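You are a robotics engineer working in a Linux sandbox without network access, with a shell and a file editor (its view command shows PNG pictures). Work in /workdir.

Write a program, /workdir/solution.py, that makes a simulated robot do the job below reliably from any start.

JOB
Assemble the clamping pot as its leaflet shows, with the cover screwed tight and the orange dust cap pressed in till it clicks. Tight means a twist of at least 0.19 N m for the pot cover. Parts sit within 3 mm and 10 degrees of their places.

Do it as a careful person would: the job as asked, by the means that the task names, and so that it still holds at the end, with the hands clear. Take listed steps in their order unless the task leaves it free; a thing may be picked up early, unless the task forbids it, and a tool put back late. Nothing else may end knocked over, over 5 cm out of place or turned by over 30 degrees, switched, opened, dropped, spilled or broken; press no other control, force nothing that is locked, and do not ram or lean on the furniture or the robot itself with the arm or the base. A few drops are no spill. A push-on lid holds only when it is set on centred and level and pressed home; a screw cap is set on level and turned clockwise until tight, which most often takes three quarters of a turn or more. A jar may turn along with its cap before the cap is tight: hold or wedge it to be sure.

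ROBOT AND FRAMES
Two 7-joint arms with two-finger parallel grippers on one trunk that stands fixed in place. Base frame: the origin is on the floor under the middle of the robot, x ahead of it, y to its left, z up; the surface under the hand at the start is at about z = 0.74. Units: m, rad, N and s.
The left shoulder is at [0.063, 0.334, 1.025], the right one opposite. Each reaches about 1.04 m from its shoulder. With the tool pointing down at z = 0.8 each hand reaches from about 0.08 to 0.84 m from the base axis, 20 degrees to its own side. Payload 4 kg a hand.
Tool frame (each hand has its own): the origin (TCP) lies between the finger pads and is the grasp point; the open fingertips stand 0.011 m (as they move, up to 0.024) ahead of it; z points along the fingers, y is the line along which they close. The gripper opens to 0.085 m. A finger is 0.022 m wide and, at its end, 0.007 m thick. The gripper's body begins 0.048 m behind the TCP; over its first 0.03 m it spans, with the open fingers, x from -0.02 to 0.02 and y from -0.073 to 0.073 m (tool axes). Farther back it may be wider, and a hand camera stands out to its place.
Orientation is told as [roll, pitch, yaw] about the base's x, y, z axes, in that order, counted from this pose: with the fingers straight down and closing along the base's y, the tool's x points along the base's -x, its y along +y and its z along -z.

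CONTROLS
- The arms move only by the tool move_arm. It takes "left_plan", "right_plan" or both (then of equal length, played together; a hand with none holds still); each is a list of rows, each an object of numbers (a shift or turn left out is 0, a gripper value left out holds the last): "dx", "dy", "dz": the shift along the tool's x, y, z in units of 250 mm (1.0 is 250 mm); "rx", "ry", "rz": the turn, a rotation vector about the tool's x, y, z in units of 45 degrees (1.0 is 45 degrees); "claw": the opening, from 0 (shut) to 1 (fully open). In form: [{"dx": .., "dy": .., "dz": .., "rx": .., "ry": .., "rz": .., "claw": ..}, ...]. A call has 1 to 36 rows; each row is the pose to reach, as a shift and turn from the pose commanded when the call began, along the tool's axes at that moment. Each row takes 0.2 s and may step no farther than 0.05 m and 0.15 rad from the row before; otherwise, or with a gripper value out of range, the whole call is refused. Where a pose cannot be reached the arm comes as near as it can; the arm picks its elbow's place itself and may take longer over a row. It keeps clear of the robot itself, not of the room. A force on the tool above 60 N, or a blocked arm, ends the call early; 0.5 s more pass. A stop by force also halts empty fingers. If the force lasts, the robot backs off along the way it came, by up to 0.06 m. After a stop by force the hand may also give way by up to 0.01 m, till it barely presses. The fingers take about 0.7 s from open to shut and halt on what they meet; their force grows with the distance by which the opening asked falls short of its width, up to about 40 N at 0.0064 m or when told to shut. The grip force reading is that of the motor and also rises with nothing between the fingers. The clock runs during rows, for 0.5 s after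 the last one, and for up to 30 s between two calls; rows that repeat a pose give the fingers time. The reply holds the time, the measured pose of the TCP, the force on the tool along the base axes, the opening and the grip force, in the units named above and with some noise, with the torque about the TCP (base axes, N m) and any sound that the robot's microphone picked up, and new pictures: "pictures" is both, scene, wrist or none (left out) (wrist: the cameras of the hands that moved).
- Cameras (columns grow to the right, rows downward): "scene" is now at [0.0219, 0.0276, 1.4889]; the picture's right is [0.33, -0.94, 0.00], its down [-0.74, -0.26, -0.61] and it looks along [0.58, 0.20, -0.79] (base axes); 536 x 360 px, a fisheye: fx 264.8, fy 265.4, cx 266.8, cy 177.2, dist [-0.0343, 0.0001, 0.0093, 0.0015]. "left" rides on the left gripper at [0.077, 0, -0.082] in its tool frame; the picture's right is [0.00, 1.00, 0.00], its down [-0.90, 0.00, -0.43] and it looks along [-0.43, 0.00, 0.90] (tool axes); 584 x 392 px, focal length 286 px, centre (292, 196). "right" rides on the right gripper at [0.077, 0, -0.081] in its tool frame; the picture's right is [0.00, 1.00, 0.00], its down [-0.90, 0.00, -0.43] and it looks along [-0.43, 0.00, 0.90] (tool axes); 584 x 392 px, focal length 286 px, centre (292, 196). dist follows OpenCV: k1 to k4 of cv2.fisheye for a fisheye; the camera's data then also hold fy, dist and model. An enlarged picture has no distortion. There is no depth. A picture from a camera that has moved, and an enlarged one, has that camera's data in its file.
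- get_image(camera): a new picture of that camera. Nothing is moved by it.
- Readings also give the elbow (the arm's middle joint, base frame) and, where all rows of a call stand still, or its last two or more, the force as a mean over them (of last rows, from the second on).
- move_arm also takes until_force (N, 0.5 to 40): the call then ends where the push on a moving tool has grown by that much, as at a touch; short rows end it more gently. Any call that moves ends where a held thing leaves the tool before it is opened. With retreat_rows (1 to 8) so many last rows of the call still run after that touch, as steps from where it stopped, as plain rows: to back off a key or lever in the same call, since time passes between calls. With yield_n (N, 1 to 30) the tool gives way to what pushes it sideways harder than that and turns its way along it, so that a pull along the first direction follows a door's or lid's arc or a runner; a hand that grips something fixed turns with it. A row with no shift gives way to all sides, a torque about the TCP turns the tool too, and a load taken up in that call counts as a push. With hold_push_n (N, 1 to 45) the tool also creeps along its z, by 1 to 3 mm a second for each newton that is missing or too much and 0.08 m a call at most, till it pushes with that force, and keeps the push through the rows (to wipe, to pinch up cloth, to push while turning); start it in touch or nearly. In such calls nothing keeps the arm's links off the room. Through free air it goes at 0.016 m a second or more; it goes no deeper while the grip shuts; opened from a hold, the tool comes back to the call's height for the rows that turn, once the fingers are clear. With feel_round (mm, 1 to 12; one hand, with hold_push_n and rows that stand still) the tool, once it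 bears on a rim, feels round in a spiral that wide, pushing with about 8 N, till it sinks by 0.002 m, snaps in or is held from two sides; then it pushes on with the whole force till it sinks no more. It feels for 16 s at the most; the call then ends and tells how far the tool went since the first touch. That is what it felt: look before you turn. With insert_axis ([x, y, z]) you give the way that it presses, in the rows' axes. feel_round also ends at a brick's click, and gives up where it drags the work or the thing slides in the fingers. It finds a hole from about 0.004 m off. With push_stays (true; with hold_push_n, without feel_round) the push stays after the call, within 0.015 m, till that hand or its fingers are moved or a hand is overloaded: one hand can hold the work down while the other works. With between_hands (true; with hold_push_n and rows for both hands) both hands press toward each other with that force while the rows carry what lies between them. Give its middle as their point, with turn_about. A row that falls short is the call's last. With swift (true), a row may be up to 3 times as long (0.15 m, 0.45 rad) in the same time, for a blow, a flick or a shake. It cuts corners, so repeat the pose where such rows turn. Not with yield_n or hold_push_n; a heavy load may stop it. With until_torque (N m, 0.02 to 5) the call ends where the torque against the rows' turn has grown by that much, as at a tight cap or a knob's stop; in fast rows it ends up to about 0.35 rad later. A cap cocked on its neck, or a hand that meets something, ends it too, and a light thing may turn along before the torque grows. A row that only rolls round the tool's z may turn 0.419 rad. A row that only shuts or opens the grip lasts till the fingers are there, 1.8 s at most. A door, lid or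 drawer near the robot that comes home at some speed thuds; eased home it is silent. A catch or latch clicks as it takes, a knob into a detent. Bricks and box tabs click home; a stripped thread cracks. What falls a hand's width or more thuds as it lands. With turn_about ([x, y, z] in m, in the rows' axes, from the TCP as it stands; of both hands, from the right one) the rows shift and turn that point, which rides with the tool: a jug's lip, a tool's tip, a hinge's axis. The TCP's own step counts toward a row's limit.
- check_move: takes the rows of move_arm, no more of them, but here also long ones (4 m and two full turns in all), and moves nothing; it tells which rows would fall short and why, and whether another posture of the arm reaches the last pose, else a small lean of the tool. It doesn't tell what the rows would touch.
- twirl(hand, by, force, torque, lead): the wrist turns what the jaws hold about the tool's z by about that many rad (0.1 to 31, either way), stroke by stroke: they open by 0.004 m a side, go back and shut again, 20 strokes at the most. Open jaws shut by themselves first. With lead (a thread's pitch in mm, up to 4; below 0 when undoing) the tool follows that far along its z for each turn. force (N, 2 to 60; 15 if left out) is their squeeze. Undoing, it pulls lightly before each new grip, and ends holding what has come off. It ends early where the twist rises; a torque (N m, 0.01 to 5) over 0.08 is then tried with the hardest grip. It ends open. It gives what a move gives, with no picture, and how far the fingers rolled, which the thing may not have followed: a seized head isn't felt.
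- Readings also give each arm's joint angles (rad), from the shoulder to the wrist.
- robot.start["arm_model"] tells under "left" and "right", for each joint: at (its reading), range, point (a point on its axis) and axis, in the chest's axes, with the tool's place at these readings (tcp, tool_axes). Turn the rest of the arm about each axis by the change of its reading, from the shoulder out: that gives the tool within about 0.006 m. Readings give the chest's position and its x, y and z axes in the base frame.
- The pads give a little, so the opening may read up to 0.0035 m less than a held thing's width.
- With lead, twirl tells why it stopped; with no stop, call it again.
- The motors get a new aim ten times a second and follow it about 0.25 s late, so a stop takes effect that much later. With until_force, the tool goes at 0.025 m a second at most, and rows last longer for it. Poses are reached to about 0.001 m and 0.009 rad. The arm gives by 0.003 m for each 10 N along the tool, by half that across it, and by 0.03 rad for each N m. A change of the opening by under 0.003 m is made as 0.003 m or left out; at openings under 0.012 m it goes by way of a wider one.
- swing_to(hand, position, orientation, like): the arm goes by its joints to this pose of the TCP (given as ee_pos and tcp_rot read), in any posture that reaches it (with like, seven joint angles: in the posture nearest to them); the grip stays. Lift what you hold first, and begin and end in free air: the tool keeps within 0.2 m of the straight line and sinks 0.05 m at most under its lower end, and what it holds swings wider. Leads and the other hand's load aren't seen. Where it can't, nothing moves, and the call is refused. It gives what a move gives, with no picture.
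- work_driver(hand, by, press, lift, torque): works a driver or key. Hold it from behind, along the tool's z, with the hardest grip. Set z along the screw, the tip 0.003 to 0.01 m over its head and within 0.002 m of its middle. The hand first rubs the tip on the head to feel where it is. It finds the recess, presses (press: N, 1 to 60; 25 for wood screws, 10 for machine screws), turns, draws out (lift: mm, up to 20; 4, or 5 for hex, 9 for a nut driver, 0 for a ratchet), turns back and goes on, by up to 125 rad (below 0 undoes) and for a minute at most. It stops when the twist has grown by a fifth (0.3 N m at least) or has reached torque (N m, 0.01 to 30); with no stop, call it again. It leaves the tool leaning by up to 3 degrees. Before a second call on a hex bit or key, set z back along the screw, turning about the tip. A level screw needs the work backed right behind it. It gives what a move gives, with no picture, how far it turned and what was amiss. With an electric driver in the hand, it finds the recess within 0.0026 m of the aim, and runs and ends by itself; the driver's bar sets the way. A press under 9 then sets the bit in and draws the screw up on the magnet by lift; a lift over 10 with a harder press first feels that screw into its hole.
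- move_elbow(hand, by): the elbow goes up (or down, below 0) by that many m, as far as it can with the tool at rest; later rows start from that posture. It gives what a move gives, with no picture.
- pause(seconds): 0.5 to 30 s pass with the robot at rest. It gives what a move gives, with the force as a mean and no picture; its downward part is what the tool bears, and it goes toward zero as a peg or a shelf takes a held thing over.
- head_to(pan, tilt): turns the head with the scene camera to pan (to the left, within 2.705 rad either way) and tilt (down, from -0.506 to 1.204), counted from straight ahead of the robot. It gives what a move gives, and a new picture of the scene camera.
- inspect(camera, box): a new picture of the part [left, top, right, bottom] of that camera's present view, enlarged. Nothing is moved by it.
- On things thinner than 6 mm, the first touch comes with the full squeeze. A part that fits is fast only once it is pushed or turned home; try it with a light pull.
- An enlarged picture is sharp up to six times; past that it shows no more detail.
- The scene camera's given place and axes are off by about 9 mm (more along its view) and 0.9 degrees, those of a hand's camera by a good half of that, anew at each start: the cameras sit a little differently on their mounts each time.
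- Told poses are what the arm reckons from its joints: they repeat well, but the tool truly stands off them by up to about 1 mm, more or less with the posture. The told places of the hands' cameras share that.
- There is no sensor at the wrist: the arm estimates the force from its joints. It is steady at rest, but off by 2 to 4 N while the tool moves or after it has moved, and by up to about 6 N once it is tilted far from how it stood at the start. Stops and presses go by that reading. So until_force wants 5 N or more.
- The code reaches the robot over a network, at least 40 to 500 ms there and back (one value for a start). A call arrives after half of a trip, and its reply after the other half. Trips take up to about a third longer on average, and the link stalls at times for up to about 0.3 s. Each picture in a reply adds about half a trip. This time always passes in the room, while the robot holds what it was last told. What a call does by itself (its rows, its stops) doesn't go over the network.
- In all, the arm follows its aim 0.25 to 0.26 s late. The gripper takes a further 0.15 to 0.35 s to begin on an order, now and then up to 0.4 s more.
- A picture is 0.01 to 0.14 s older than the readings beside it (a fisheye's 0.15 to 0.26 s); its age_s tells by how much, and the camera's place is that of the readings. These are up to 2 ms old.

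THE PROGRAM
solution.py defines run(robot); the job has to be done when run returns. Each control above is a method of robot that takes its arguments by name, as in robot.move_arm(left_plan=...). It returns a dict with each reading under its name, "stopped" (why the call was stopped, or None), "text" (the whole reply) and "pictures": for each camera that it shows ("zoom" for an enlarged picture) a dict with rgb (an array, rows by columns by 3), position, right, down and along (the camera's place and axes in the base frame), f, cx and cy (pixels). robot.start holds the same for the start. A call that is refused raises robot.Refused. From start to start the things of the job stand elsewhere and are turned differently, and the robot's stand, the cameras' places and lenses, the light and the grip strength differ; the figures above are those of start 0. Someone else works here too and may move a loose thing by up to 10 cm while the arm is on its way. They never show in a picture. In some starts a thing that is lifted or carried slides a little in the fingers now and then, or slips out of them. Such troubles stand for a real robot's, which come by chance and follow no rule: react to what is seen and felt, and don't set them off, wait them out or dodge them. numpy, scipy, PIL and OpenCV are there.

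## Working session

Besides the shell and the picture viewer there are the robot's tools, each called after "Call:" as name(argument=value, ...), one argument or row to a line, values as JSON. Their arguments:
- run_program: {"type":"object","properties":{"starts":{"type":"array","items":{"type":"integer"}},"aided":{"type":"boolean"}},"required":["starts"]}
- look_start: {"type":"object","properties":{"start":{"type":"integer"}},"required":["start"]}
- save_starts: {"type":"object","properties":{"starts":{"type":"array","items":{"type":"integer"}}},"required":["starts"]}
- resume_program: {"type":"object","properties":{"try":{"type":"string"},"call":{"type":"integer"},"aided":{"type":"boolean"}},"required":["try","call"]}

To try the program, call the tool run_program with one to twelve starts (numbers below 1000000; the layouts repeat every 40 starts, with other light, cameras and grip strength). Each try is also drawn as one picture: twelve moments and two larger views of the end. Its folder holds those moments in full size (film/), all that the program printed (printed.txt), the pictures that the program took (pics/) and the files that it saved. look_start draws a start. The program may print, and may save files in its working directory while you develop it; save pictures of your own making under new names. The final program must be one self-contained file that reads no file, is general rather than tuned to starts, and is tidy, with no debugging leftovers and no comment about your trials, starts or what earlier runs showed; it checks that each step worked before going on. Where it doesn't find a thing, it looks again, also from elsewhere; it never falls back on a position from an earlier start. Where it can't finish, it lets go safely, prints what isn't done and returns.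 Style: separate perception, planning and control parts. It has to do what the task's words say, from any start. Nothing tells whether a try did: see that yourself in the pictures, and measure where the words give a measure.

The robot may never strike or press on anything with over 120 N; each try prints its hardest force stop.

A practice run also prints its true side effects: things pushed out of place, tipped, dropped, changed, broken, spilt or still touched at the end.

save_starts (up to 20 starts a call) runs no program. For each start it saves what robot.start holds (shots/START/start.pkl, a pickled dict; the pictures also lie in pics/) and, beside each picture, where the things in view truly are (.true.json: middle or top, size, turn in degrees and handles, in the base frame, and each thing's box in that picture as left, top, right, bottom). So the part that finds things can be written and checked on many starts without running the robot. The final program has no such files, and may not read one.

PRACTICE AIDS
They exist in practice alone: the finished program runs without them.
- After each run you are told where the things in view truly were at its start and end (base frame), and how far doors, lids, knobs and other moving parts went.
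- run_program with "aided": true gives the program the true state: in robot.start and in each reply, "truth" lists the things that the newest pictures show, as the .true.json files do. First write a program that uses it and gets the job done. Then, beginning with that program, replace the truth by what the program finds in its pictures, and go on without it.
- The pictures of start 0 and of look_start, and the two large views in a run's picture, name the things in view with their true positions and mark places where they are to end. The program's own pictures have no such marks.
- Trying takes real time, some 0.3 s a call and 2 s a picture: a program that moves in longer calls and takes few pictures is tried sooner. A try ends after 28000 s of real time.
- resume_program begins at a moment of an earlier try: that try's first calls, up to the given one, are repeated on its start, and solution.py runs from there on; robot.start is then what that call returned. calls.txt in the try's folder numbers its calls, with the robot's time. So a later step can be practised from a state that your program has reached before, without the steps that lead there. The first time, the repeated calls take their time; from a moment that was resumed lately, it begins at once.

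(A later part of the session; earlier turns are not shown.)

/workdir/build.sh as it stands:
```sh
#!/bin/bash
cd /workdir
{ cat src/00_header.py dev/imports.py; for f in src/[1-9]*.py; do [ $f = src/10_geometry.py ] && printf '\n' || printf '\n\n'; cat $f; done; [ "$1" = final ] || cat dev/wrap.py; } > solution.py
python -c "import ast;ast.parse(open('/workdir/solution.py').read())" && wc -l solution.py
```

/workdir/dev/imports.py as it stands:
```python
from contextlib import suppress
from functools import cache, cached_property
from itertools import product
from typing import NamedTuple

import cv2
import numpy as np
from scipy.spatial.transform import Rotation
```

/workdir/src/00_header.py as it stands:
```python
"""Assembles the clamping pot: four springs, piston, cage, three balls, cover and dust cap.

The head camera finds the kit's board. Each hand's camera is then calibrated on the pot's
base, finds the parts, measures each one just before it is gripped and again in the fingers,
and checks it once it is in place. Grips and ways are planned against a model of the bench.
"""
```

```bash
cd /workdir && cat src/30_planning.py
```

```text
# ======================================================================================
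# Planning: reach, clearance, grips and ways
# ======================================================================================

UPPER_ARM, FOREARM, WRIST_TO_TCP = 0.4208, 0.3143, 0.3095
FULL_OPENING = 0.085
FINGER_HALF_WIDTH = 11 * MM


class Reach:
    """What one arm can do with its elbow up."""

    def __init__(self, shoulder):
        self.shoulder = shoulder

    def azimuth(self, point):
        return bearing(point - self.shoulder)

    def posture(self, tool):
        """Distance from shoulder to wrist, and the three wrist angles, for a pose of the tool."""
        span = tool.p - WRIST_TO_TCP * tool.axis - self.shoulder
        stretch = float(np.linalg.norm(span))
        droop = np.arccos(np.clip((stretch**2 + FOREARM**2 - UPPER_ARM**2) / (2 * stretch * FOREARM), -1, 1))
        slope = np.arcsin(span[2] / stretch) - droop
        forearm = np.cos(slope) * heading(bearing(span)) + np.sin(slope) * UP
        hinge, level = unit(cross(forearm, tool.axis)), heading(bearing(span) + np.pi / 2)
        swivel = np.arctan2(cross(level, hinge) @ forearm, level @ hinge)
        roll = np.arctan2(cross(hinge, tool.R[:, 1]) @ tool.axis, -tool.R[:, 1] @ hinge)
        return stretch, swivel, np.arccos(np.clip(forearm @ tool.axis, -1, 1)), roll

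    def strain(self, tool, headroom=0.07):
        """How awkward it is to hold a pose and to rise from it; infinite where that can't be done."""
        _, swivel, bend, roll = self.posture(tool)
        wrist = tool.p - WRIST_TO_TCP * tool.axis - self.shoulder
        stretch = np.linalg.norm(wrist + UP * headroom)
        if not (0.36 < np.hypot(*wrist[:2]) and stretch < 0.722 and 0.35 < bend < 1.85 and abs(roll) < 2.55):
            return np.inf
        return 20 * max(stretch - 0.68, 0) + 0.12 * roll**2 + 0.3 * swivel**2 + (np.inf if abs(swivel) > 1.9 else 0)


def tip_ahead(width):
    """How far the fingertips stand ahead of the TCP at an opening."""
    return np.sqrt(0.05715**2 - (width / 2 - 0.0055) ** 2) - 0.0326


# Cross sections of a finger (mm): distance from its tip, thickness, half width.
FINGER = [(0, 7.2, 11), (2.5, 7.4, 11), (5, 7.8, 11), (7.5, 10.5, 11), (10, 13.5, 11), (14, 15.5, 11),
          (20, 16.5, 11), (28, 18, 12), (38, 22, 13), (48, 32, 14), (58, 34, 20)]
# Cross sections of the body, the wrist and the camera (mm, tool axes): half sides, z and middle.
HAND_BODY = [((20, 73), -48, (0, 0)), ((40, 73), -78, (0, 0)), ((42, 48), -120, (0, 0)), ((47, 47), -170, (0, 0)),
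             ((50, 50), -230, (0, 0)), ((65, 65), -310, (0, 0)), ((22, 28), -74, (80, 0)), ((26, 28), -112, (86, 0))]


@cache
def hand_points(opening, grip):
    """Points on the hand, in the tool's axes, as it closes from `opening` to `grip`."""
    sections = [rectangle(half, z, at, 7)[0] for half, z, at in HAND_BODY]
    for back, thickness, half_width in FINGER:
        for side in (-1, 1):
            at = 0, side * (opening / MM + thickness) / 2
            sections.append(rectangle((half_width, thickness / 2), tip_ahead(grip) / MM - back, at, 4)[0])
    return np.vstack(sections)


def clearance(solids, tools, points, enough):
    """For each pose of the tool, the room (up to `enough`) round points that ride with it.

    All that lies under a solid counts as solid, so a pose with room can be reached from straight
    above. Room above a solid counts double, as heights are known best and felt for.
    """
    world = np.array([tool.apply(points) for tool in tools])
    room = np.minimum(2 * (world[..., 2].min(1) - TABLE_TOP), enough)
    lowest, middle = world[..., 2].min(0), world.mean((0, 1))
    spread = np.linalg.norm((world - middle)[..., :2], axis=-1).max(0)
    for solid in solids:
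        near = world[:, (lowest < solid.high + enough) & (spread + enough > solid.aside(middle))]
        if near.size:
            aside, above = solid.aside(near), 2 * (near[..., 2] - solid.high)
            apart = np.hypot(np.maximum(aside, 0), np.maximum(above, 0)) + np.minimum(np.maximum(aside, above), 0)
            room = np.minimum(room, apart.min(1))
    return room


class Grip(NamedTuple):
    """A way to hold a part: the poses of the tool that give it, and what speaks against it."""

    cost: float
    opening: float
    tools: list


class Move(NamedTuple):
    """One arm takes a part at `pick` and lets it go at `goal`, with the tool at `place`."""

    merit: float
    arm: "Arm"
    seen: Sighting
    opening: float
    pick: Pose
    place: Pose
    goal: Pose
    final: bool = False


YAWS = np.arange(36) * np.pi / 18
LEAST_ROOM = 0.7 * MM
STEEP_PITCH = np.radians(60)


def openings(part):
    """Openings before a grip, with their costs."""
    margins = [(0, 10), (1.0, 6), (2.0, 4)] if part.small else [(0, 15), (1.2, 8)]
    return [(cost, part.grip + margin * MM) for cost, margin in margins]


def grips_from_above(seen):
    """Grips across a part whose axis points more or less up, cheapest first."""
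    part, pose = seen.part, seen.pose
    upright = Pose(pose.p, turn(arc_between(UP, pose.axis * np.sign(pose.axis[2]))))
    choices = product(openings(part), part.tips.items(), (0, 0.15, -0.15, 0.3, -0.3, 0.45, -0.45),
                      (0, 3, -3, 6, -6) if part.small else (0,))
    priced = [(cost + shallow + 5 * abs(pitch) + 0.2 * abs(aside), opening, tips * MM, pitch, aside)
              for (cost, opening), (tips, shallow), pitch, aside in choices]
    for cost, opening, tips, pitch, aside in sorted(priced):
        back = Pose([aside * MM, 0, -tip_ahead(part.grip)])
        yield Grip(cost, opening, [upright @ Pose(UP * tips, attitude(yaw, pitch)) @ back for yaw in YAWS])


def grips_of_lying(seen):
    """Grips straight down on a lying spring, cheapest first."""
    yaws = bearing(seen.pose.axis) + np.array([0, np.pi])
    choices = product(openings(SPRING), (-3, -1), (0, 0.2, -0.2, 0.4, -0.4), (0, 5, -5, 10, -10))
    priced = [(cost + 0.6 * (tips + 3) + 5 * abs(pitch) + 0.15 * abs(aside), opening, tips, pitch, aside)
              for (cost, opening), tips, pitch, aside in choices]
    for cost, opening, tips, pitch, aside in sorted(priced):
        back = Pose([aside * MM, 0, -tip_ahead(SPRING.grip)])
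        yield Grip(cost, opening, [Pose(seen.pose.p + UP * tips * MM, attitude(yaw, pitch)) @ back for yaw in yaws])


def grips_to_raise(seen):
    """Slanting grips on one end of a lying spring, from which the hand can stand it on the other."""
    corner = Pose([FINGER_HALF_WIDTH, 0, -tip_ahead(SPRING.grip)])
    yaws = bearing(seen.pose.axis) + np.array([0, np.pi])
    tools = [Pose(seen.pose.p + 5 * MM * heading(yaw) - 4.3 * MM * UP, attitude(yaw, STEEP_PITCH)) for yaw in yaws]
    yield Grip(0.0, SPRING.grip + 10 * MM, [tool @ corner for tool in tools])


def goal_poses(seen, pick, target):
    """The poses that a part gripped at `pick` may take at a target, turned about the vertical."""
    axis = seen.pose.axis
    if seen.part is SPRING and axis @ pick.axis > 0:
        axis = -axis
    axes = turn(arc_between(axis, target.axis)) @ seen.pose.R
    if target.tilt > np.pi / 4:
        flat = turn(UP * (bearing(target.axis) - bearing(seen.pose.axis))) @ seen.pose.R
        return [Pose(target.p, turn(UP * yaw) @ flat) for yaw in (0, np.pi)]
    if seen.part is CAGE:
        return [Pose(target.p, turn(UP * yaw) @ target.R) for yaw in YAWS[::12]]
    return [Pose(target.p, turn(UP * yaw) @ axes) for yaw in YAWS]


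def plan_transfer(bench, arms, seen, target, grips):
    """The best move that takes a part to a target with one of these grips, or None."""
    solids, part, best = bench.solids(without=seen), seen.part, None

    def rate(arm, tools, points, enough, effort):
        merits = np.array([-arm.reach.strain(tool) - effort(tool) for tool in tools])
        able = np.flatnonzero(np.isfinite(merits))
        if len(able):
            room = clearance(solids, [tools[k] for k in able], points, enough)
            merits[able] += np.where(room < LEAST_ROOM, -np.inf, (room - enough) / MM)
        return merits

    arms = [arm for arm in arms if max(gap(arm.reach.shoulder, p) for p in (seen.pose.p, target.p)) < 0.88]
    for grip in grips(seen):
        if best and best.merit > -grip.cost - 0.5:
            break
        points = hand_points(grip.opening, part.grip)
        for arm in arms:
            picks = rate(arm, grip.tools, points, 4 * MM, lambda tool: 0.25 * angle_between(arm.aim.R, tool.R) + 0.8 * arm.parked)
            for k in np.argsort(-picks)[: 8 if part is CAGE else 1]:
                if not np.isfinite(picks[k]):
                    break
                pick = grip.tools[k]
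                goals, hold = goal_poses(seen, pick, target), seen.pose.inverse() @ pick
                parting = hand_points(parting_width(part), part.grip)
                places = rate(arm, [goal @ hold for goal in goals], parting, 3 * MM,
                              lambda tool: 0.1 * angle_between(pick.R, tool.R))
                merit, goal = picks[k] + places.max() - grip.cost, goals[places.argmax()]
                if np.isfinite(merit) and (best is None or merit > best.merit):
                    best = Move(merit, arm, seen, grip.opening, pick, goal @ hold, goal)
    return best


def parting_width(part):
    """How far the fingers open to let a part go."""
    return part.grip + (6 if part.small else 10) * MM


def free_spots(bench, arms, seen):
    """Places on the board with room round them and in reach of both arms, best first."""
    x, y = np.meshgrid(np.arange(-0.15, 0.1, 0.02), np.arange(-0.28, 0.29, 0.02))
    spots = bench.base.apply(np.stack([x.ravel(), y.ravel(), 0 * x.ravel()], axis=1))
    slab, *solids = bench.solids(without=seen)
    room = np.min([-slab.aside(spots) + 0.01] + [solid.aside(spots) for solid in solids], axis=0) - seen.part.radius
    far = np.max([np.linalg.norm((spots - arm.reach.shoulder)[:, :2], axis=1) for arm in arms], axis=0)
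    merits = np.minimum(room, 0.05) - 0.4 * np.maximum(far - 0.67, 0) - 0.02 * np.linalg.norm(spots - seen.pose.p, axis=1)
    chosen = []
    for k in np.argsort(-merits):
        if len(chosen) < 6 and room[k] > 0.012 and all(gap(spots[k], spot) > 0.05 for spot in chosen):
            chosen.append(spots[k])
    return chosen


def plan_set_aside(bench, arms, seen, grips, seat=None):
    """A move that stands a part on a free spot, from which one more can take it to a given seat."""
    for spot in free_spots(bench, arms, seen):
        move = plan_transfer(bench, arms, seen, Pose(spot + UP * seen.part.half_height), grips)
        if move and (seat is None or plan_onward(bench, arms, seen, move.goal, seat)):
            return move
    return None


def plan_onward(bench, arms, seen, pose, seat):
    """The move to the seat that would follow once a part stands at `pose`."""
    there = Sighting(seen.part, pose)
    return plan_transfer(bench.with_moved(seen, there), arms, there, seat, grips_from_above)


def plan_raising(bench, arms, seen, seat):
    """A move that stands a lying spring up, or first lays it where there is room for that."""
    if abs(seen.pose.p[2] - SPRING.radius - BOARD_TOP) < 2 * MM and seen.pose.tilt > 1.5:
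        move = plan_set_aside(bench, arms, seen, grips_to_raise, seat)
        if move and move.merit > -6:
            return move
    for spot in free_spots(bench, arms, seen):
        options = []
        for yaw in YAWS[:18:2]:
            there = Sighting(SPRING, Pose(spot + UP * SPRING.radius, turn(np.pi / 2 * heading(yaw))))
            raising = plan_set_aside(bench.with_moved(seen, there), arms, there, grips_to_raise)
            if raising and raising.merit > -5:
                options.append((raising.merit, there.pose))
        for _, pose in sorted(options, key=lambda option: -option[0]):
            move = plan_transfer(bench, arms, seen, pose, grips_of_lying)
            if move:
                return move
    return None


def plan_next_move(bench, arms, seen, seat):
    """The next move on a part's way to its seat; that may be to clear another part off it."""
    others = sorted((other for other in bench.loose if other is not seen), key=lambda other: gap(other.pose.p, seen.pose.p))
    riders = [other for other in others if not seen.part.small and gap(other.pose.p, seen.pose.p) < seen.part.radius]
    if not riders:
        if seen.lies:
            move = plan_raising(bench, arms, seen, seat)
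        else:
            move = plan_transfer(bench, arms, seen, seat, grips_from_above)
            if move is None or move.merit < -5:
                relay = plan_set_aside(bench, arms, seen, grips_from_above, seat)
                if relay and (move is None or relay.merit > move.merit + 2):
                    return relay
            move = move and move._replace(final=True)
        if move:
            return move
    for other in riders or others:
        if gap(other.pose.p, seen.pose.p) < other.part.radius + seen.part.radius + 0.025:
            move = plan_raising(bench, arms, other, None) if other.lies else plan_set_aside(bench, arms, other, grips_from_above)
            if move:
                return move
    return None


def tool_for(goal, tool, held, part):
    """The pose of the tool nearest in attitude to `tool` that brings a held part to its goal."""
    axes = turn(arc_between(tool.R @ held.axis, goal.axis)) @ tool.R
    if part is CAGE:
        axes = turn(UP * wrap(goal.yaw - bearing(axes @ held.R[:, 0]), 2 * np.pi / 3)) @ axes
    return Pose(goal.p - axes @ held.p, axes)


def plan_view(arm, solids, point, distance, yaw, slant, pitch):
    """A pose of the tool from which its camera sees a point, `slant` short of the tool's axis, or None.

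    The tool leans outward where the point is far, and keeps farther off where things are in the way.
    """
    points = hand_points(FULL_OPENING, FULL_OPENING)
    for farther, lean in product((0, 0.03, 0.06), np.arange(0, 0.75, 0.06)):
        axes = turn(-lean * heading(arm.reach.azimuth(point) + np.pi / 2)) @ attitude(yaw, pitch)
        sight = axes @ [-np.sin(slant), 0, np.cos(slant)]
        tool = Pose(point - (distance + farther) * sight - axes @ arm.mount.p, axes)
        if np.isfinite(arm.reach.strain(tool, 0.02)) and clearance(solids, [tool], points, 0.02)[0] > 0.015:
            return tool
    return None


def raised_clear(solids, tool, points, room, least):
    """The pose straight above `tool`, by `least` or more, at which the points have this much room."""
    above = [tool.raised(rise) for rise in np.arange(least, 0.15, 2 * MM)]
    clear = clearance(solids, above, points, room) >= room
    return above[np.argmax(clear)] if clear.any() else above[0]


def between(reach, start, goal, step):
    """Poses from start to goal at most `step` apart, turning the way round that the wrist allows."""
    (lean_from, yaw_from), (lean_to, yaw_to) = lean_and_yaw(start.R), lean_and_yaw(goal.R)

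    def line(spin):
        swing = abs(spin) + np.linalg.norm(lean_to - lean_from)
        count = int(np.ceil(max(np.linalg.norm(goal.p - start.p) / step, swing / 0.14, 1)))
        return [
            Pose(start.p + k * (goal.p - start.p), turn(lean_from + k * (lean_to - lean_from)) @ attitude(yaw_from + k * spin))
            for k in np.arange(1, count + 1) / count
        ]

    spin = wrap(yaw_to - yaw_from)
    roll = np.unwrap([reach.posture(pose)[3] for pose in [start] + line(spin)])[-1]
    return line(spin + wrap(roll) - roll)


def plan_route(reach, solids, start, goal, points, floor):
    """Corners of a low way up, across and down, on which the points keep clear and above `floor`."""
    options = []
    lowest = max(start.p[2], goal.p[2])
    for detour, z in product((0, 0.08, 0.16), np.arange(lowest, max(lowest, 1.0) + MM, 0.012)):
        corners = [start.at_height(z), goal.at_height(z)]
        if detour:
            corners[1:1] = [corner.shifted([-detour, 0, 0]) for corner in corners]
        way = corners[:1] + [pose for a, b in zip(corners, corners[1:]) for pose in between(reach, a, b, 0.01)]
        room = clearance(solids, way, points, 0.02).min()
        if min(pose.apply(points)[:, 2].min() for pose in way) < floor:
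            room -= 0.02
        options.append((room, corners))
        if room >= 0.02:
            break
    return max(options, key=lambda option: option[0])[1] + [goal]
```

```bash
cd /workdir && cat src/40_control.py src/50_job.py
```

```text
# ======================================================================================
# Control: one arm with its gripper and camera
# ======================================================================================


class Setback(Exception):
    """A step went wrong in a way that allows another try."""


class Unfinished(Exception):
    """The job can't be brought to its end."""


class Arm:
    """Moves an arm in the bench's coordinates, which differ from its own by a small offset."""

    def __init__(self, robot, side):
        self.robot, self.side, self.reading = robot, side, robot.start
        self.sign = 1.0 if side == "left" else -1.0
        self.offset, self.skew = np.zeros(3), Pose()
        self.aim, self.parked = self.pose, False
        chest = Pose(robot.start["chest position"], np.transpose(robot.start["chest axes"]))
        self.reach = Reach(chest.apply(robot.start["arm_model"][side]["point"][1]))
        self.lens = View(robot.start["pictures"][side])
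        self.mount = self.pose.inverse() @ self.lens.camera
        rest = self.reach.shoulder + [0.27, 0.23 * self.sign, 0.0]
        self.rest = Pose(rest, attitude(self.reach.azimuth(rest) + np.pi))

    def read(self, name):
        return self.reading[f"{self.side}_{name}"]

    @property
    def pose(self):
        axes = Rotation.from_euler("xyz", self.read("tcp_rot")).as_matrix() @ POINTING_DOWN
        return Pose(self.read("ee_pos") - self.offset, axes)

    @property
    def width(self):
        return self.read("width")

    def call(self, control, **arguments):
        """Runs one of the robot's controls and keeps its readings."""
        try:
            self.reading, self.parked = getattr(self.robot, control)(**arguments), False
        except self.robot.Refused as refusal:
            raise Setback(f"{control} was refused: {refusal}") from refusal
        return self.reading["stopped"]

    def play(self, poses, width=None, **options):
        """Takes the tool through poses, one a row. Returns why it was stopped, or None."""
        while poses:
            rows = []
            for pose in poses[:36]:
                step = self.aim.inverse() @ pose
                spin = Rotation.from_matrix(step.R).as_rotvec()
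                if np.linalg.norm(spin) > 2.9:
                    break
                row = dict(zip(("dx", "dy", "dz", "rx", "ry", "rz"), np.r_[step.p / 0.25, spin / (np.pi / 4)].tolist()))
                rows.append(row if width is None else {**row, "claw": float(min(width / FULL_OPENING, 1.0))})
            stopped = self.call("move_arm", **{f"{self.side}_plan": rows}, **options)
            self.aim, poses = poses[len(rows) - 1], poses[len(rows) :]
            if stopped:
                self.aim = self.pose
                if "left the tool" in stopped:
                    raise Setback("the part slipped out of the fingers")
                return stopped
            if np.linalg.norm(self.aim.p - self.pose.p) > 0.012 or angle_between(self.aim.R, self.pose.R) > 0.06:
                self.aim = self.pose
                raise Setback(f"the {self.side} arm fell short")
        return None

    def follow(self, corners, width=None, step=0.04):
        """Goes through free air from corner to corner and comes to rest at the last."""
        poses, here = [], self.aim
        for corner in corners:
            upright = gap(here.p, corner.p) < MM
            poses += between(self.reach, here, corner, step / 2 if upright else step) + [corner]
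            here = corner
        stopped = self.play(poses + [here] * 2, width)
        if stopped:
            raise Setback(f"the {self.side} arm was {stopped}")
        self.aim = self.pose

    def home_in(self, goal):
        """Makes up for what is left between the tool and a goal close by."""
        for _ in range(3):
            error = self.pose.inverse() @ goal
            if np.linalg.norm(error.apply([0, 0, 0.03]) - [0, 0, 0.03]) < 0.3 * MM and angle_between(error.R, np.eye(3)) < 0.01:
                break
            self.follow([goal], step=0.01)

    def feel_down(self, z, step, force):
        """Lowers the tool to a height, or until it bears on something. Returns whether it does."""
        line = self.aim
        for _ in range(4):
            before = self.aim.p[2]
            if not self.play(between(self.reach, self.aim, line.at_height(z), step), until_force=force):
                return False
            self.aim = line.at_height(self.pose.p[2])
            if before - self.aim.p[2] < 0.4 * MM:
                break
        return True

    def set_fingers(self, width):
        self.play([self.aim] * 3, width)

    def rise(self, by, step=0.01):
        self.follow([self.aim.raised(by)], step=2 * step)

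    def park(self):
        """Brings the empty hand to rest beside the robot, with the arm in its plain posture."""
        joints = [-self.sign * self.reach.azimuth(self.rest.p), 0.0, 0.0, 2.0, 0.0, 1.1, 0.0]
        orientation = Rotation.from_matrix(self.rest.R @ POINTING_DOWN).as_euler("xyz")
        position = self.rest.p + self.offset
        self.call("swing_to", hand=self.side, position=position.tolist(), orientation=orientation.tolist(), like=joints)
        self.aim, self.parked = self.pose, True

    def look(self, point, field):
        """An enlarged picture that spans `field` across at a point."""
        seen = (self.pose @ self.mount @ self.skew).local(point)
        half = np.clip(field / 2 * self.lens.focal[0] / seen[2], self.lens.size[0] / 12, self.lens.size[0] / 2)
        half = half * self.lens.size / self.lens.size[0]
        middle = np.clip(self.lens.pixels(seen), half, self.lens.size - half)
        box = np.r_[middle - half, middle + half].astype(int).tolist()
        view = View(self.robot.inspect(camera=self.side, box=box)["pictures"]["zoom"])
        view.camera = (view.camera @ self.skew).shifted(-self.offset)
        return view
# ======================================================================================
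# The job
# ======================================================================================

# Where the hands' cameras look for parts, in the base's axes: first over the board, then round it.
NEAR_SPOTS = [(0.06, -0.2), (-0.11, -0.2), (-0.03, 0.0), (-0.11, 0.23), (0.07, 0.23)]
FAR_SPOTS = [(0.17, 0.2), (0.05, 0.4), (-0.12, 0.4), (-0.2, 0.2), (-0.2, -0.1), (-0.05, -0.36), (0.12, -0.05)]
SAFE_HEIGHT = TABLE_TOP + 0.09
TIGHT_TORQUE = 0.35


class Job:
    """Assembles the pot step by step, checking each step by touch and by eye."""

    def __init__(self, robot):
        self.robot = robot
        self.arms = [Arm(robot, "right"), Arm(robot, "left")]
        self.arm, self.bench = self.arms[0], None
        self.load = None

    # ---- Getting about

    def use(self, arm):
        """Makes an arm the working one; the other goes out of the way."""
        if arm is not self.arm:
            self.withdraw()
            self.arm = arm

    def withdraw(self):
        if not self.arm.parked:
            if self.bench:
                self.travel(self.arm.rest, FULL_OPENING)
            self.arm.park()

    def outline(self, width):
        """Points on the working hand and on what it holds."""
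        points = hand_points(round(width, 3), round(width, 3))
        return points if self.load is None else np.vstack([points, self.load.pose.apply(self.load.part.surface)])

    def travel(self, goal, width=None):
        """Takes the working hand to a pose over the top of everything known."""
        arm, solids = self.arm, self.bench.solids()
        points = np.vstack([self.outline(arm.width), self.outline(width or arm.width)])
        floor = SAFE_HEIGHT if self.load is None and gap(arm.aim.p, goal.p) > 0.1 else BOARD_TOP + 0.025
        corners = plan_route(arm.reach, solids, arm.aim, goal, points, floor)
        arm.follow(corners, width, step=0.04 if self.load is None else 0.025)

    # ---- Looking

    def view(self, point, field, distance, yaw=None, slant=0.25, pitch=0.25):
        """Takes the working hand's camera over a point and returns its picture."""
        yaw = self.arm.reach.azimuth(point) + np.pi if yaw is None else yaw
        tool = plan_view(self.arm, self.bench.solids(), point, distance, yaw, slant, pitch)
        if tool is None:
            raise Setback(f"the {self.arm.side} camera can't be brought over {np.round(point, 2)}")
        self.travel(tool, FULL_OPENING)
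        return self.arm.look(point, field)

    def nearest_arm(self, point):
        return min(self.arms, key=lambda arm: gap(arm.reach.shoulder, point) + 0.04 * arm.parked)

    def survey(self, point):
        """Takes a wide look at the loose parts round a point."""
        self.use(self.nearest_arm(point))
        view = self.view(np.r_[point[:2], BOARD_TOP], 0.40, 0.35, yaw=np.pi)
        self.bench.update(view)
        return view

    def look_down(self, point, part):
        """Takes a close look from straight above; returns it with the parts of a kind that it shows."""
        view = self.view(point, 0.18, 0.2 + part.half_height)
        fresh = self.bench.update(view, point[2] - part.half_height)
        return view, sorted((seen for seen in fresh if seen.part is part), key=lambda seen: gap(seen.pose.p, point))

    def search(self, part):
        """The loose parts of a kind, looked for all over the bench if none is known."""
        spots = [self.bench.base.apply([*spot, 0]) for spot in NEAR_SPOTS + FAR_SPOTS]
        while not any(seen.part is part for seen in self.bench.loose):
            if not spots:
                raise Unfinished(f"no loose {part.name} is to be found")
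            with suppress(Setback):
                self.survey(spots.pop(0))
        return [seen for seen in self.bench.loose if seen.part is part]

    # ---- Getting ready

    def prepare(self):
        """Finds the board, sets both hands' cameras right on the base and looks over the parts."""
        for arm in self.arms:
            arm.park()
        for pan, tilt in [(-0.1, 0.85), (0.3, 0.85), (-0.5, 0.85), (0.0, 0.6), (0.0, 1.1), (0.8, 0.8), (-0.9, 0.8)]:
            scene = View(self.robot.head_to(pan=pan, tilt=tilt)["pictures"]["scene"])
            rough = find_board(scene)
            if rough:
                break
        else:
            raise Unfinished("the board is not to be found")
        self.bench = Bench(rough, find_leaflet(scene, rough))
        bases, views = [], []
        for arm in self.arms:
            bases.append(self.attempt(lambda: self.calibrate(arm)))
            self.bench.base = Pose(bases[0].p, self.bench.base.R)
            arm.offset = bases[-1].p - bases[0].p
            arm.aim = arm.pose
            for spot in NEAR_SPOTS:
                if (spot[1] > 0) == (arm.side == "left"):
                    views.append(self.attempt(lambda: self.survey(self.bench.base.apply([*spot, 0]))))
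        self.bench.base, _ = fit_pose(views, BOARD, self.bench.base, [0, 0, 0, 0, 0, 0.03], 6 * MM)

    def calibrate(self, arm):
        """Corrects an arm's camera and returns where that arm finds the base."""
        self.use(arm)
        arm.skew, views, poses = Pose(), [], []
        boss = self.bench.base.p + UP * 22 * MM
        for field, distance, twist, slant, pitch in [(0.3, 0.28, 0, 0.25, 0.25), (0.2, 0.2, 0, 0.25, 0.25),
                                                     (0.18, 0.19, -1.9, 0.45, 0), (0.18, 0.18, 0, 0.45, 0),
                                                     (0.18, 0.19, 1.9, 0.45, 0)]:
            view = self.view(boss, field, distance, arm.reach.azimuth(boss) + np.pi + twist, slant, pitch)
            pose = find_base(view, self.bench.base)
            if pose:
                boss = boss if views else view.along_ray(pose.p + UP * 22 * MM, boss[2])
                views.append(view)
                poses.append(pose)
        if len(views) < 4:
            raise Setback("the base is not seen clearly")
        arm.skew, base, quality = calibrate(views, poses)
        if quality < 0.6:
            raise Setback("the views of the base disagree")
        return base

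    # ---- Moving one part

    def bring(self, part, seat):
        """Makes one move towards a loose part's being in a seat. Returns whether it was put there."""
        known = sorted(self.search(part), key=lambda seen: (seen.lies, gap(seen.pose.p, seat.p)))
        moves = (plan_next_move(self.bench, self.arms, seen, seat) for seen in known)
        move = next(filter(None, moves), None)
        seen = move.seen if move and move.seen.part is part else known[0]
        self.use(move.arm if move else self.nearest_arm(seen.pose.p))
        from_above, found = self.look_down(seen.pose.p, part)
        if not found:
            self.bench.loose = [other for other in self.bench.loose if other is not seen]
            self.survey(seen.pose.p)
            raise Setback(f"the {part.name} is no longer where it was")
        if gap(found[0].pose.p, seen.pose.p) > 0.03:
            from_above, found = self.look_down(found[0].pose.p, part)
        move = self.close_in(found[0] if found else seen, seat, from_above)
        self.take(move)
        self.put(move)
        return move.final

    def close_in(self, seen, seat, from_above):
        """Hovers over the part to be moved next until a look from there confirms the plan."""
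        earlier = None
        for _ in range(4):
            move = plan_next_move(self.bench, [self.arm] if earlier and earlier.final else self.arms, seen, seat)
            if move is None:
                raise Setback(f"there is no way to take the {seen.part.name}")
            if earlier and move.arm is self.arm and move.seen is earlier.seen:
                if angle_between(move.pick.R, earlier.pick.R) < 0.4 and gap(move.pick.p, earlier.pick.p) < 0.012:
                    return move
            if move.arm is not self.arm:
                self.use(move.arm)
                from_above = self.view(move.seen.pose.p, 0.18, 0.2 + move.seen.part.half_height)
            part, points = move.seen.part, hand_points(move.opening, move.opening)
            self.travel(raised_clear(self.bench.solids(), move.pick, points, 0.02, 0.04), move.opening)
            close_up = self.arm.look(move.seen.pose.p + UP * 0.6 * part.half_height, 0.045 + 3 * part.radius)
            measured = measure(from_above, close_up, self.bench, move.seen)
            if measured.quality < 0.35:
                raise Setback(f"the {part.name} doesn't look as it did from above")
            move.seen.pose, earlier = measured.pose, move
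        raise Setback(f"no steady plan to take the {seen.part.name}")

    def take(self, move):
        """Grips the part of a move and lifts it clear."""
        arm, part = self.arm, move.seen.part
        above = raised_clear(self.bench.solids(), move.pick, hand_points(move.opening, part.grip), 8 * MM, 0.008)
        arm.follow([above.at_height(arm.aim.p[2]), above], move.opening, step=0.02)
        arm.home_in(above)
        arm.feel_down(move.pick.p[2], 2 * MM, 7)
        if arm.pose.p[2] > move.pick.p[2] + 2 * MM:
            raise Setback(f"the fingers met something over the {part.name}")
        arm.set_fingers(0.0)
        if abs(arm.width - part.grip) > 3 * MM:
            arm.set_fingers(move.opening)
            raise Setback(f"the fingers closed to {arm.width / MM:.0f} mm on the {part.name}")
        self.bench.loose.remove(move.seen)
        self.load = Sighting(part, between_pads(arm.pose.inverse() @ move.seen.pose))
        arm.rise(0.02, step=0.005)

    def put(self, move):
        """Carries the held part to the goal of a move and lets it go there."""
        arm, part = self.arm, self.load.part
        for attempt in range(3):
            place = self.hover_over(move.goal, move.place)
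            if self.lower_to(place, feel_round=move.final and attempt > 0):
                break
            arm.follow([arm.aim.at_height(place.p[2] + 0.02)], step=0.01)
        else:
            raise Setback(f"the {part.name} doesn't go into its place")
        if move.final and part is CAP:
            self.press_in(place)
        self.let_go()

    def hover_over(self, goal, place):
        """Holds the load just over its goal, as it now sits in the fingers; returns where the tool must go."""
        arm, part, solids = self.arm, self.load.part, self.bench.solids()
        place = tool_for(goal, place, self.load.pose, part)
        self.travel(raised_clear(solids, place, self.outline(part.grip), 0.014, 0.008))
        for _ in range(3):
            if arm.width < part.grip - 4 * MM:
                raise Setback(f"the {part.name} slipped out of the fingers")
            view = arm.look((arm.pose @ self.load.pose).p + UP * 0.5 * part.half_height, 0.035 + 3 * part.radius)
            held, quality = measure_in_hand(view, part, arm.pose, self.load.pose)
            slid = np.linalg.norm(held.p - self.load.pose.p) + 0.02 * angle_between(held.R, self.load.pose.R)
            if quality > 0.35:
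                self.load.pose = held
            place = tool_for(goal, place, self.load.pose, part)
            above = raised_clear(solids, place, self.outline(part.grip), 0.008, 0.005)
            if slid < 1.5 * MM or quality <= 0.35:
                break
            self.travel(above.raised(0.003))
        arm.home_in(above)
        return place

    def lower_to(self, place, feel_round):
        """Lowers the load until it rests. Returns whether it got as deep as it should."""
        arm, part, z = self.arm, self.load.part, place.p[2]
        if arm.aim.p[2] > z + 0.024 and arm.feel_down(z + 0.012, 3 * MM, 7):
            return False
        beyond = 0.0 if part is BALL else 3 * MM
        arm.feel_down(z - beyond, 1.2 * MM, 6)
        if arm.pose.p[2] > z + 2.5 * MM and feel_round:
            arm.play([arm.aim] * 2, hold_push_n=8, feel_round=4)
            arm.aim = arm.pose
            arm.feel_down(z - beyond, 1.2 * MM, 6)
        return arm.pose.p[2] < z + 2.5 * MM

    def let_go(self):
        """Opens the fingers a little and draws them off the part."""
        arm, part = self.arm, self.load.part
        self.bench.loose.append(Sighting(part, arm.pose @ self.load.pose))
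        self.load = None
        arm.set_fingers(parting_width(part))
        arm.rise(0.03, step=0.006)

    def recover(self):
        """After a setback: puts down what is still held, or looks where it fell, and frees the hand."""
        arm = self.arm
        if self.load and arm.width > self.load.part.grip - 4 * MM:
            held = Sighting(self.load.part, arm.pose @ self.load.pose)
            goal = Pose(free_spots(self.bench, [arm], held)[0] + UP * held.part.half_height, held.pose.R)
            goal = goal if held.lies else Pose(goal.p, turn(arc_between(held.pose.axis * np.sign(held.pose.axis[2]), UP)) @ goal.R)
            self.lower_to(self.hover_over(goal.at_height(BOARD_TOP + held.part.stance(goal.R)), arm.aim), False)
            self.let_go()
        elif self.load:
            self.load = None
            arm.rise(0.03)
            self.survey(arm.pose.p)
        elif not arm.parked and arm.aim.p[2] < SAFE_HEIGHT + 0.03:
            arm.rise(0.04)

    def attempt(self, step, tries=4):
        """Runs a step, and runs it again after a setback."""
        for _ in range(tries):
            try:
                return step()
            except Setback as setback:
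                reason = str(setback)
                print(f"Setback: {reason}")
                with suppress(Setback):
                    self.recover()
        raise Unfinished(reason)

    # ---- The steps of the leaflet

    def empty_seats(self, part, seats):
        """Looks into the pot and returns the seats in which no such part sits as it should."""
        self.bench.fitted = [seen for seen in self.bench.fitted if seen.part is not part]
        _, found = self.look_down(np.mean([seat.p for seat in seats], axis=0), part)
        empty = []
        for seat in seats:
            sitting = [seen for seen in found if sits_in(seen, seat)]
            if sitting:
                self.bench.loose.remove(sitting[0])
                self.bench.fitted.append(Sighting(part, Pose(sitting[0].pose.p, seat.R if part is not CAGE else turn(UP * sitting[0].pose.yaw)).at_height(seat.p[2])))
            else:
                empty.append(seat)
        return empty

    def fit(self, part, seats, drop=0.0):
        """Fills seats with parts of one kind, each let go from `drop` above its seat."""
        empty = seats
        for _ in range(5 * len(seats) + 4):
            if self.attempt(lambda: self.bring(part, empty[0].raised(drop)), tries=6):
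                empty = self.attempt(lambda: self.empty_seats(part, seats))
            if not empty:
                return
        raise Unfinished(f"the {part.name} doesn't stay in its place")

    def fit_springs(self):
        self.fit(SPRING, [self.bench.base @ seat for seat in SPRING_SEATS])

    def fit_piston(self):
        self.fit(PISTON, [self.bench.base @ PISTON_SEAT])

    def fit_cage(self):
        self.fit(CAGE, [self.bench.base @ CAGE_SEAT])

    def fit_balls(self):
        cage = next(seen.pose for seen in self.bench.fitted if seen.part is CAGE)
        self.fit(BALL, [cage @ seat for seat in BALL_SEATS], drop=5 * MM)

    def screw_on_cover(self):
        self.fit(COVER, [self.bench.base @ COVER_SET_ON])
        self.attempt(self.tighten)

    def tighten(self):
        """Turns the cover, which is set on, until it is tight."""
        cover = next(seen for seen in self.bench.fitted if seen.part is COVER)
        self.use(self.nearest_arm(cover.pose.p))
        arm, seat, opening = self.arm, self.bench.base @ COVER_SEAT, COVER.grip + 0.014
        tips = Pose(np.r_[seat.p[:2], cover.pose.p[2] + 24 * MM], attitude(arm.reach.azimuth(seat.p) + np.pi))
        grip = tips.raised(tip_ahead(COVER.grip))
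        self.travel(grip.raised(0.025), opening)
        arm.home_in(grip.raised(0.016))
        arm.feel_down(grip.p[2], 2 * MM, 7)
        for _ in range(4):
            stopped = arm.call("twirl", hand=arm.side, by=12.0, force=30, torque=TIGHT_TORQUE, lead=THREAD_PITCH_MM)
            arm.aim = arm.pose
            if stopped:
                break
        arm.set_fingers(opening)
        arm.rise(0.03)
        cover.pose = seat

    def press_in(self, place):
        """Presses the held dust cap down until it clicks."""
        arm = self.arm
        arm.play(between(arm.reach, arm.aim, arm.aim.raised(-0.012), 0.5 * MM), until_force=25)

    def press_in_cap(self):
        self.fit(CAP, [self.bench.base @ CAP_SEAT], drop=1.5 * MM)

    def finish(self):
        """Leaves nothing in the hands, and the hands clear of the work."""
        with suppress(Setback):
            self.recover()
        with suppress(Setback):
            self.withdraw()


def run(robot):
    job = Job(robot)
    steps = [
        ("find the base on its board", job.prepare),
        ("put the four springs into the base", job.fit_springs),
        ("put the piston on the post", job.fit_piston),
        ("put the cage on the piston", job.fit_cage),
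        ("put the three balls into the cage", job.fit_balls),
        ("screw the cover tight", job.screw_on_cover),
        ("press the dust cap in", job.press_in_cap),
    ]
    try:
        while steps:
            steps[0][1]()
            print(f"Done: {steps.pop(0)[0]}.")
    except (Unfinished, Setback) as reason:
        print(f"Not done: {'; '.join(name for name, _ in steps)} ({reason}).")
    job.finish()
```

```bash
cd /workdir && cat dev/wrap.py; ls runs
```

```text
# ---- development logging
import builtins as _b, pickle as _pk, traceback as _tb, time as _time
_LOG=open('log.txt','w'); _VIEWS=[]; _STATE={'job':None,'n':0,'set':[]}
def _say(*a):
    j=_STATE['job']; t=max(x.reading['clock'] for x in j.arms) if j else 0
    _b.print('%6.1f #%d'%(t,_STATE['n']),*a,file=_LOG,flush=True)
def print(*a):
    _say('>>',*a)
    if not str(a[0]).startswith('Done'): _STATE['set'].append(str(a[0])[:110])
def _r(x,n=1): return np.round(np.array(x,float)*1000,n).tolist()
def _ps(p,rel=True):
    b=_STATE['job'].bench.base.p if rel else 0
    return '%s t%.0f y%.0f'%(_r(p.p-b),np.degrees(p.tilt),np.degrees(p.yaw))
def _hook(owner,name,after):
    f=getattr(owner,name) if owner else globals()[name]
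    def g(*a,**k):
        r=f(*a,**k)
        try: after(r,*a,**k)
        except Exception: _say('LOGFAIL',_tb.format_exc())
        return r
    setattr(owner,name,g) if owner else globals().__setitem__(name,g)
class _Robot:
    def __init__(s,r): s.r=r; s.start=r.start; s.Refused=r.Refused
    def __getattr__(s,n):
        def g(**k):
            _STATE['n']+=1; o=getattr(s.r,n)(**k)
            if n=='inspect': _STATE['truth']=o.get('truth')
            h=[l for l in o['text'].split('\n') if l.startswith('heard') or (n in('twirl',) or 'feel_round' in k) and not l.startswith(('left_','right_','chest','head','clock'))]
            if h or (o.get('stopped') and 'force on the tool changed' not in o['stopped']): _say('   ',n,o.get('stopped'),h)
            return o
        return g
def _look(v,arm,point,field):
    _VIEWS.append(dict(n=_STATE['n'],jpg=cv2.imencode('.png',v.rgb.clip(0,255).astype(np.uint8))[1],cam=(v.camera.p,v.camera.R),focal=v.focal,middle=v.middle,side=arm.side,tool=(arm.pose.p,arm.pose.R),width=arm.width,truth=_STATE.get('truth'),items=[])); v.rec=_VIEWS[-1]
_NAMES={SPRING:'die spring',PISTON:'pot piston',CAGE:'ball cage',BALL:'steel ball',COVER:'pot cover',CAP:'dust cap'}
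def _true(v,part,pose):
    T=v.rec['truth'] or []; c=[t for t in T if t['name']==_NAMES[part]]
    if not c or 'B' not in _STATE: return ''
    off=np.r_[(_STATE['B']-_STATE['job'].bench.base.p)[:2],0]; t=min(c,key=lambda t:np.linalg.norm(t['centre']-pose.p))
    return 'ERR%s tilt%s'%(_r(pose.p+off-t['centre']),t['tilt'])
def _item(v,part,pose): v.rec['items'].append((part.name,pose.p,pose.R))
_hook(Arm,'look',_look)
def _upd(r,bench,v,level=0):
    for s in r: _item(v,s.part,s.pose)
    _say('  see',' '.join('%s%s%s q%.1f'%(s.part.name[:3],_r(s.pose.p-bench.base.p,0 if len(r)>5 else 1),'t%.0f'%np.degrees(s.pose.tilt) if s.pose.tilt>.05 else '',s.quality) for s in r).replace('.0,',',').replace('.0]',']').replace(', ',','))
_hook(Bench,'update',_upd)
_hook(None,'calibrate',lambda r,V,P:_say('cal',len(V),_r(r[0].p),_r(Rotation.from_matrix(r[0].R).as_rotvec()),_ps(r[1],0),'yaw %.4f q%.2f'%(r[1].yaw,r[2])))
def _meas(r,a,b,bench,seen): _item(b,r.part,r.pose); _say('  measure',r.part.name,_ps(r.pose),'d',_r(r.pose.p-seen.pose.p),'q%.2f'%r.quality,_true(b,r.part,r.pose))
_hook(None,'measure',_meas)
def _hand(r,v,part,tool,held): _item(v,part,tool@r[0]); _say('  inhand d',_r(r[0].p-held.p),'rot %.1f'%np.degrees(angle_between(r[0].R,held.R)),'q%.2f'%r[1],_true(v,part,tool@r[0]))
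_hook(None,'measure_in_hand',_hand)
_hook(Job,'close_in',lambda m,*a:_say('MOVE',m.seen.part.name,m.arm.side,'final' if m.final else 'aside','merit %.1f open %.0f'%(m.merit,m.opening*1000),'pick',_ps(m.pick),'place',_ps(m.place)))
_hook(Arm,'feel_down',lambda r,arm,z,step,force:_say('  feel',r,'dz %.1f'%((arm.pose.p[2]-z)*1000),'dxy',_r((arm.pose.p-arm.aim.p)[:2]),'F',np.round(arm.read('ft_force')).tolist()))
_hook(Arm,'home_in',lambda r,arm,g:np.linalg.norm(arm.pose.p-g.p)>.0004 and _say('  home',_r(arm.pose.p-g.p),'%.3f'%angle_between(arm.pose.R,g.R)))
_hook(Arm,'set_fingers',lambda r,arm,w:_say('  fingers %.1f -> %.1f'%(w*1000,arm.width*1000)))
_hook(Arm,'park',lambda r,arm:_say('park',arm.side,np.round(arm.read('joint angles'),2).tolist()))
_hook(Job,'empty_seats',lambda r,*a:_say('  empty',len(r)))
_hook(Job,'prepare',lambda r,j:_say('board yaw %.4f'%j.bench.base.yaw,'offset',_r(j.arms[1].offset)))
_init=Job.__init__
def _ini(s,r): _init(s,r); _STATE['job']=s
Job.__init__=_ini
_Set=Setback.__init__
def _seti(s,*a):
    _Set(s,*a); j=_STATE['job']; _say('   !',a[0],'q',np.round(j.arm.read('joint angles'),2).tolist(),'at',_r(j.arm.pose.p,0))
Setback.__init__=_seti
_run=run
def run(robot):
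    for t in robot.start.get('truth',[]):
        if t['name']=='clamping pot base': _STATE['B']=np.array(t['centre'])
    try: _run(_Robot(robot))
    except Exception: _say(_tb.format_exc()); _STATE['set'].append('CRASH '+_tb.format_exc()[-300:])
    _pk.dump(_VIEWS,open('views.pkl','wb')); _say('end cpu %.0f'%_time.process_time())
    _b.print('; '.join(_STATE['set'])[-500:] or 'clean')
002_start1
003_start0
004_start0
005_start0
006_start0
007_start0
008_start0
009_start13
009_start7
010_start13
010_start7
011_start1
011_start12
011_start14
011_start15
011_start17
011_start18
011_start2
011_start3
011_start4
011_start5
011_start6
011_start8
```

```bash
cd /workdir && ./build.sh
```

```text
1751 solution.py
```

Call:
run_program(
  starts=[0,4],
  aided=true,
)

```text
start 0: the program ran to its end; ended at 101 s after 34 calls; force stops 0; side effects: none; picture: runs/012_start0/film.png
truly, at the start (base frame, m): die spring middle [0.501, 0.261, 0.759], turned -99.0 degrees; die spring middle [0.666, 0.214, 0.759], turned -38.0 degrees; die spring middle [0.74, 0.195, 0.759], turned -88.0 degrees; die spring middle [0.723, 0.244, 0.759], turned -19.0 degrees; pot piston middle [0.58, 0.169, 0.756], turned 136.0 degrees; ball cage middle [0.736, 0.13, 0.753], turned 54.0 degrees; steel ball middle [0.672, 0.334, 0.754], turned -143.0 degrees; steel ball middle [0.792, 0.302, 0.746], turned 29.0 degrees; steel ball middle [0.547, 0.278, 0.754], turned 48.0 degrees; pot cover middle [0.633, -0.203, 0.783], turned -130.0 degrees; dust cap middle [0.518, -0.163, 0.759], turned 125.0 degrees; pot kit board middle [0.62, 0.02, 0.75], turned -90.0 degrees; clamping pot base middle [0.65, 0.02, 0.772], turned -90.0 degrees; sliding jaw middle [0.71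, 0.528, 0.751], turned 92.0 degrees; fixed jaw middle [0.71, 0.592, 0.751], turned 92.0 degrees
truly, at the end (base frame, m): die spring middle [0.501, 0.261, 0.759], turned -99.0 degrees; die spring middle [0.666, 0.214, 0.759], turned -38.0 degrees; pot piston middle [0.58, 0.169, 0.756], turned 136.0 degrees; ball cage middle [0.736, 0.13, 0.753], turned 54.0 degrees; steel ball middle [0.672, 0.334, 0.754], turned -143.0 degrees; steel ball middle [0.792, 0.302, 0.746], turned 29.0 degrees; steel ball middle [0.547, 0.278, 0.754], turned 48.0 degrees; pot cover middle [0.633, -0.203, 0.783], turned -130.0 degrees; dust cap middle [0.518, -0.163, 0.759], turned 125.0 degrees
Setback: the left camera can't be brought over [0.54 0.25 0.75]; Setback: the left camera can't be brought over [0.54 0.25 0.75]; Setback: the left camera can't be brought over [0.54 0.25 0.75]; Setback: the left camera can't be brought over [0.54 0.25 0.75]; Not done: find the base on its board; put the four springs into the base; put the piston on the post; put the

start 4: the program ran to its end; ended at 56 s after 17 calls; force stops 0; side effects: none; picture: runs/012_start4/film.png
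truly, at the start (base frame, m): die spring middle [0.401, 0.256, 0.759], turned 64.0 degrees; die spring middle [0.539, 0.332, 0.751], turned 67.0 degrees; die spring middle [0.654, 0.058, 0.759], turned -125.0 degrees; die spring middle [0.481, 0.162, 0.759], turned 93.0 degrees; pot piston middle [0.458, 0.27, 0.756], turned 16.0 degrees; ball cage middle [0.607, 0.323, 0.751], turned 149.0 degrees; steel ball middle [0.49, 0.118, 0.754], turned -174.0 degrees; steel ball middle [0.484, 0.134, 0.754], turned -83.0 degrees; steel ball middle [0.587, 0.214, 0.766], turned -3.0 degrees; pot cover middle [0.392, -0.202, 0.783], turned 80.0 degrees; dust cap middle [0.602, -0.284, 0.759], turned 15.0 degrees; clamping pot base middle [0.55, -0.03, 0.772], turned -90.0 degrees; pot kit board middle [0.52, -0.03, 0.75], turned -90.0 degrees; leaflet middle [0.799, -0.166, 0.873], turned -91.0 degrees; sliding jaw middle [0.61, 0.478, 0.751], turned 92.0 degrees; clamping knob middle [0.697, 0.458, 0.758], turned -90.0 degrees
truly, at the end (base frame, m): die spring middle [0.401, 0.256, 0.759], turned 64.0 degrees; die spring middle [0.539, 0.332, 0.751], turned 67.0 degrees; die spring middle [0.654, 0.058, 0.759], turned -125.0 degrees; die spring middle [0.481, 0.162, 0.759], turned 93.0 degrees; pot piston middle [0.458, 0.27, 0.756], turned 16.0 degrees; ball cage middle [0.607, 0.323, 0.751], turned 149.0 degrees; steel ball middle [0.49, 0.118, 0.754], turned -174.0 degrees; steel ball middle [0.484, 0.134, 0.754], turned -83.0 degrees; steel ball middle [0.587, 0.214, 0.766], turned -3.0 degrees; pot cover middle [0.392, -0.202, 0.783], turned 80.0 degrees; dust cap middle [0.602, -0.284, 0.759], turned 15.0 degrees; fixed jaw middle [0.61, 0.542, 0.751], turned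 92.0 degrees; sliding jaw middle [0.61, 0.478, 0.751], turned 92.0 degrees
Setback: the right camera can't be brought over [ 0.44 -0.23  0.75]; Setback: the right camera can't be brought over [ 0.44 -0.23  0.75]; Setback: the right camera can't be brought over [ 0.44 -0.23  0.75]; Setback: the right camera can't be brought over [ 0.44 -0.23  0.75]; Not done: find the base on its board; put the four springs into the base; put the piston on the post; put the
```

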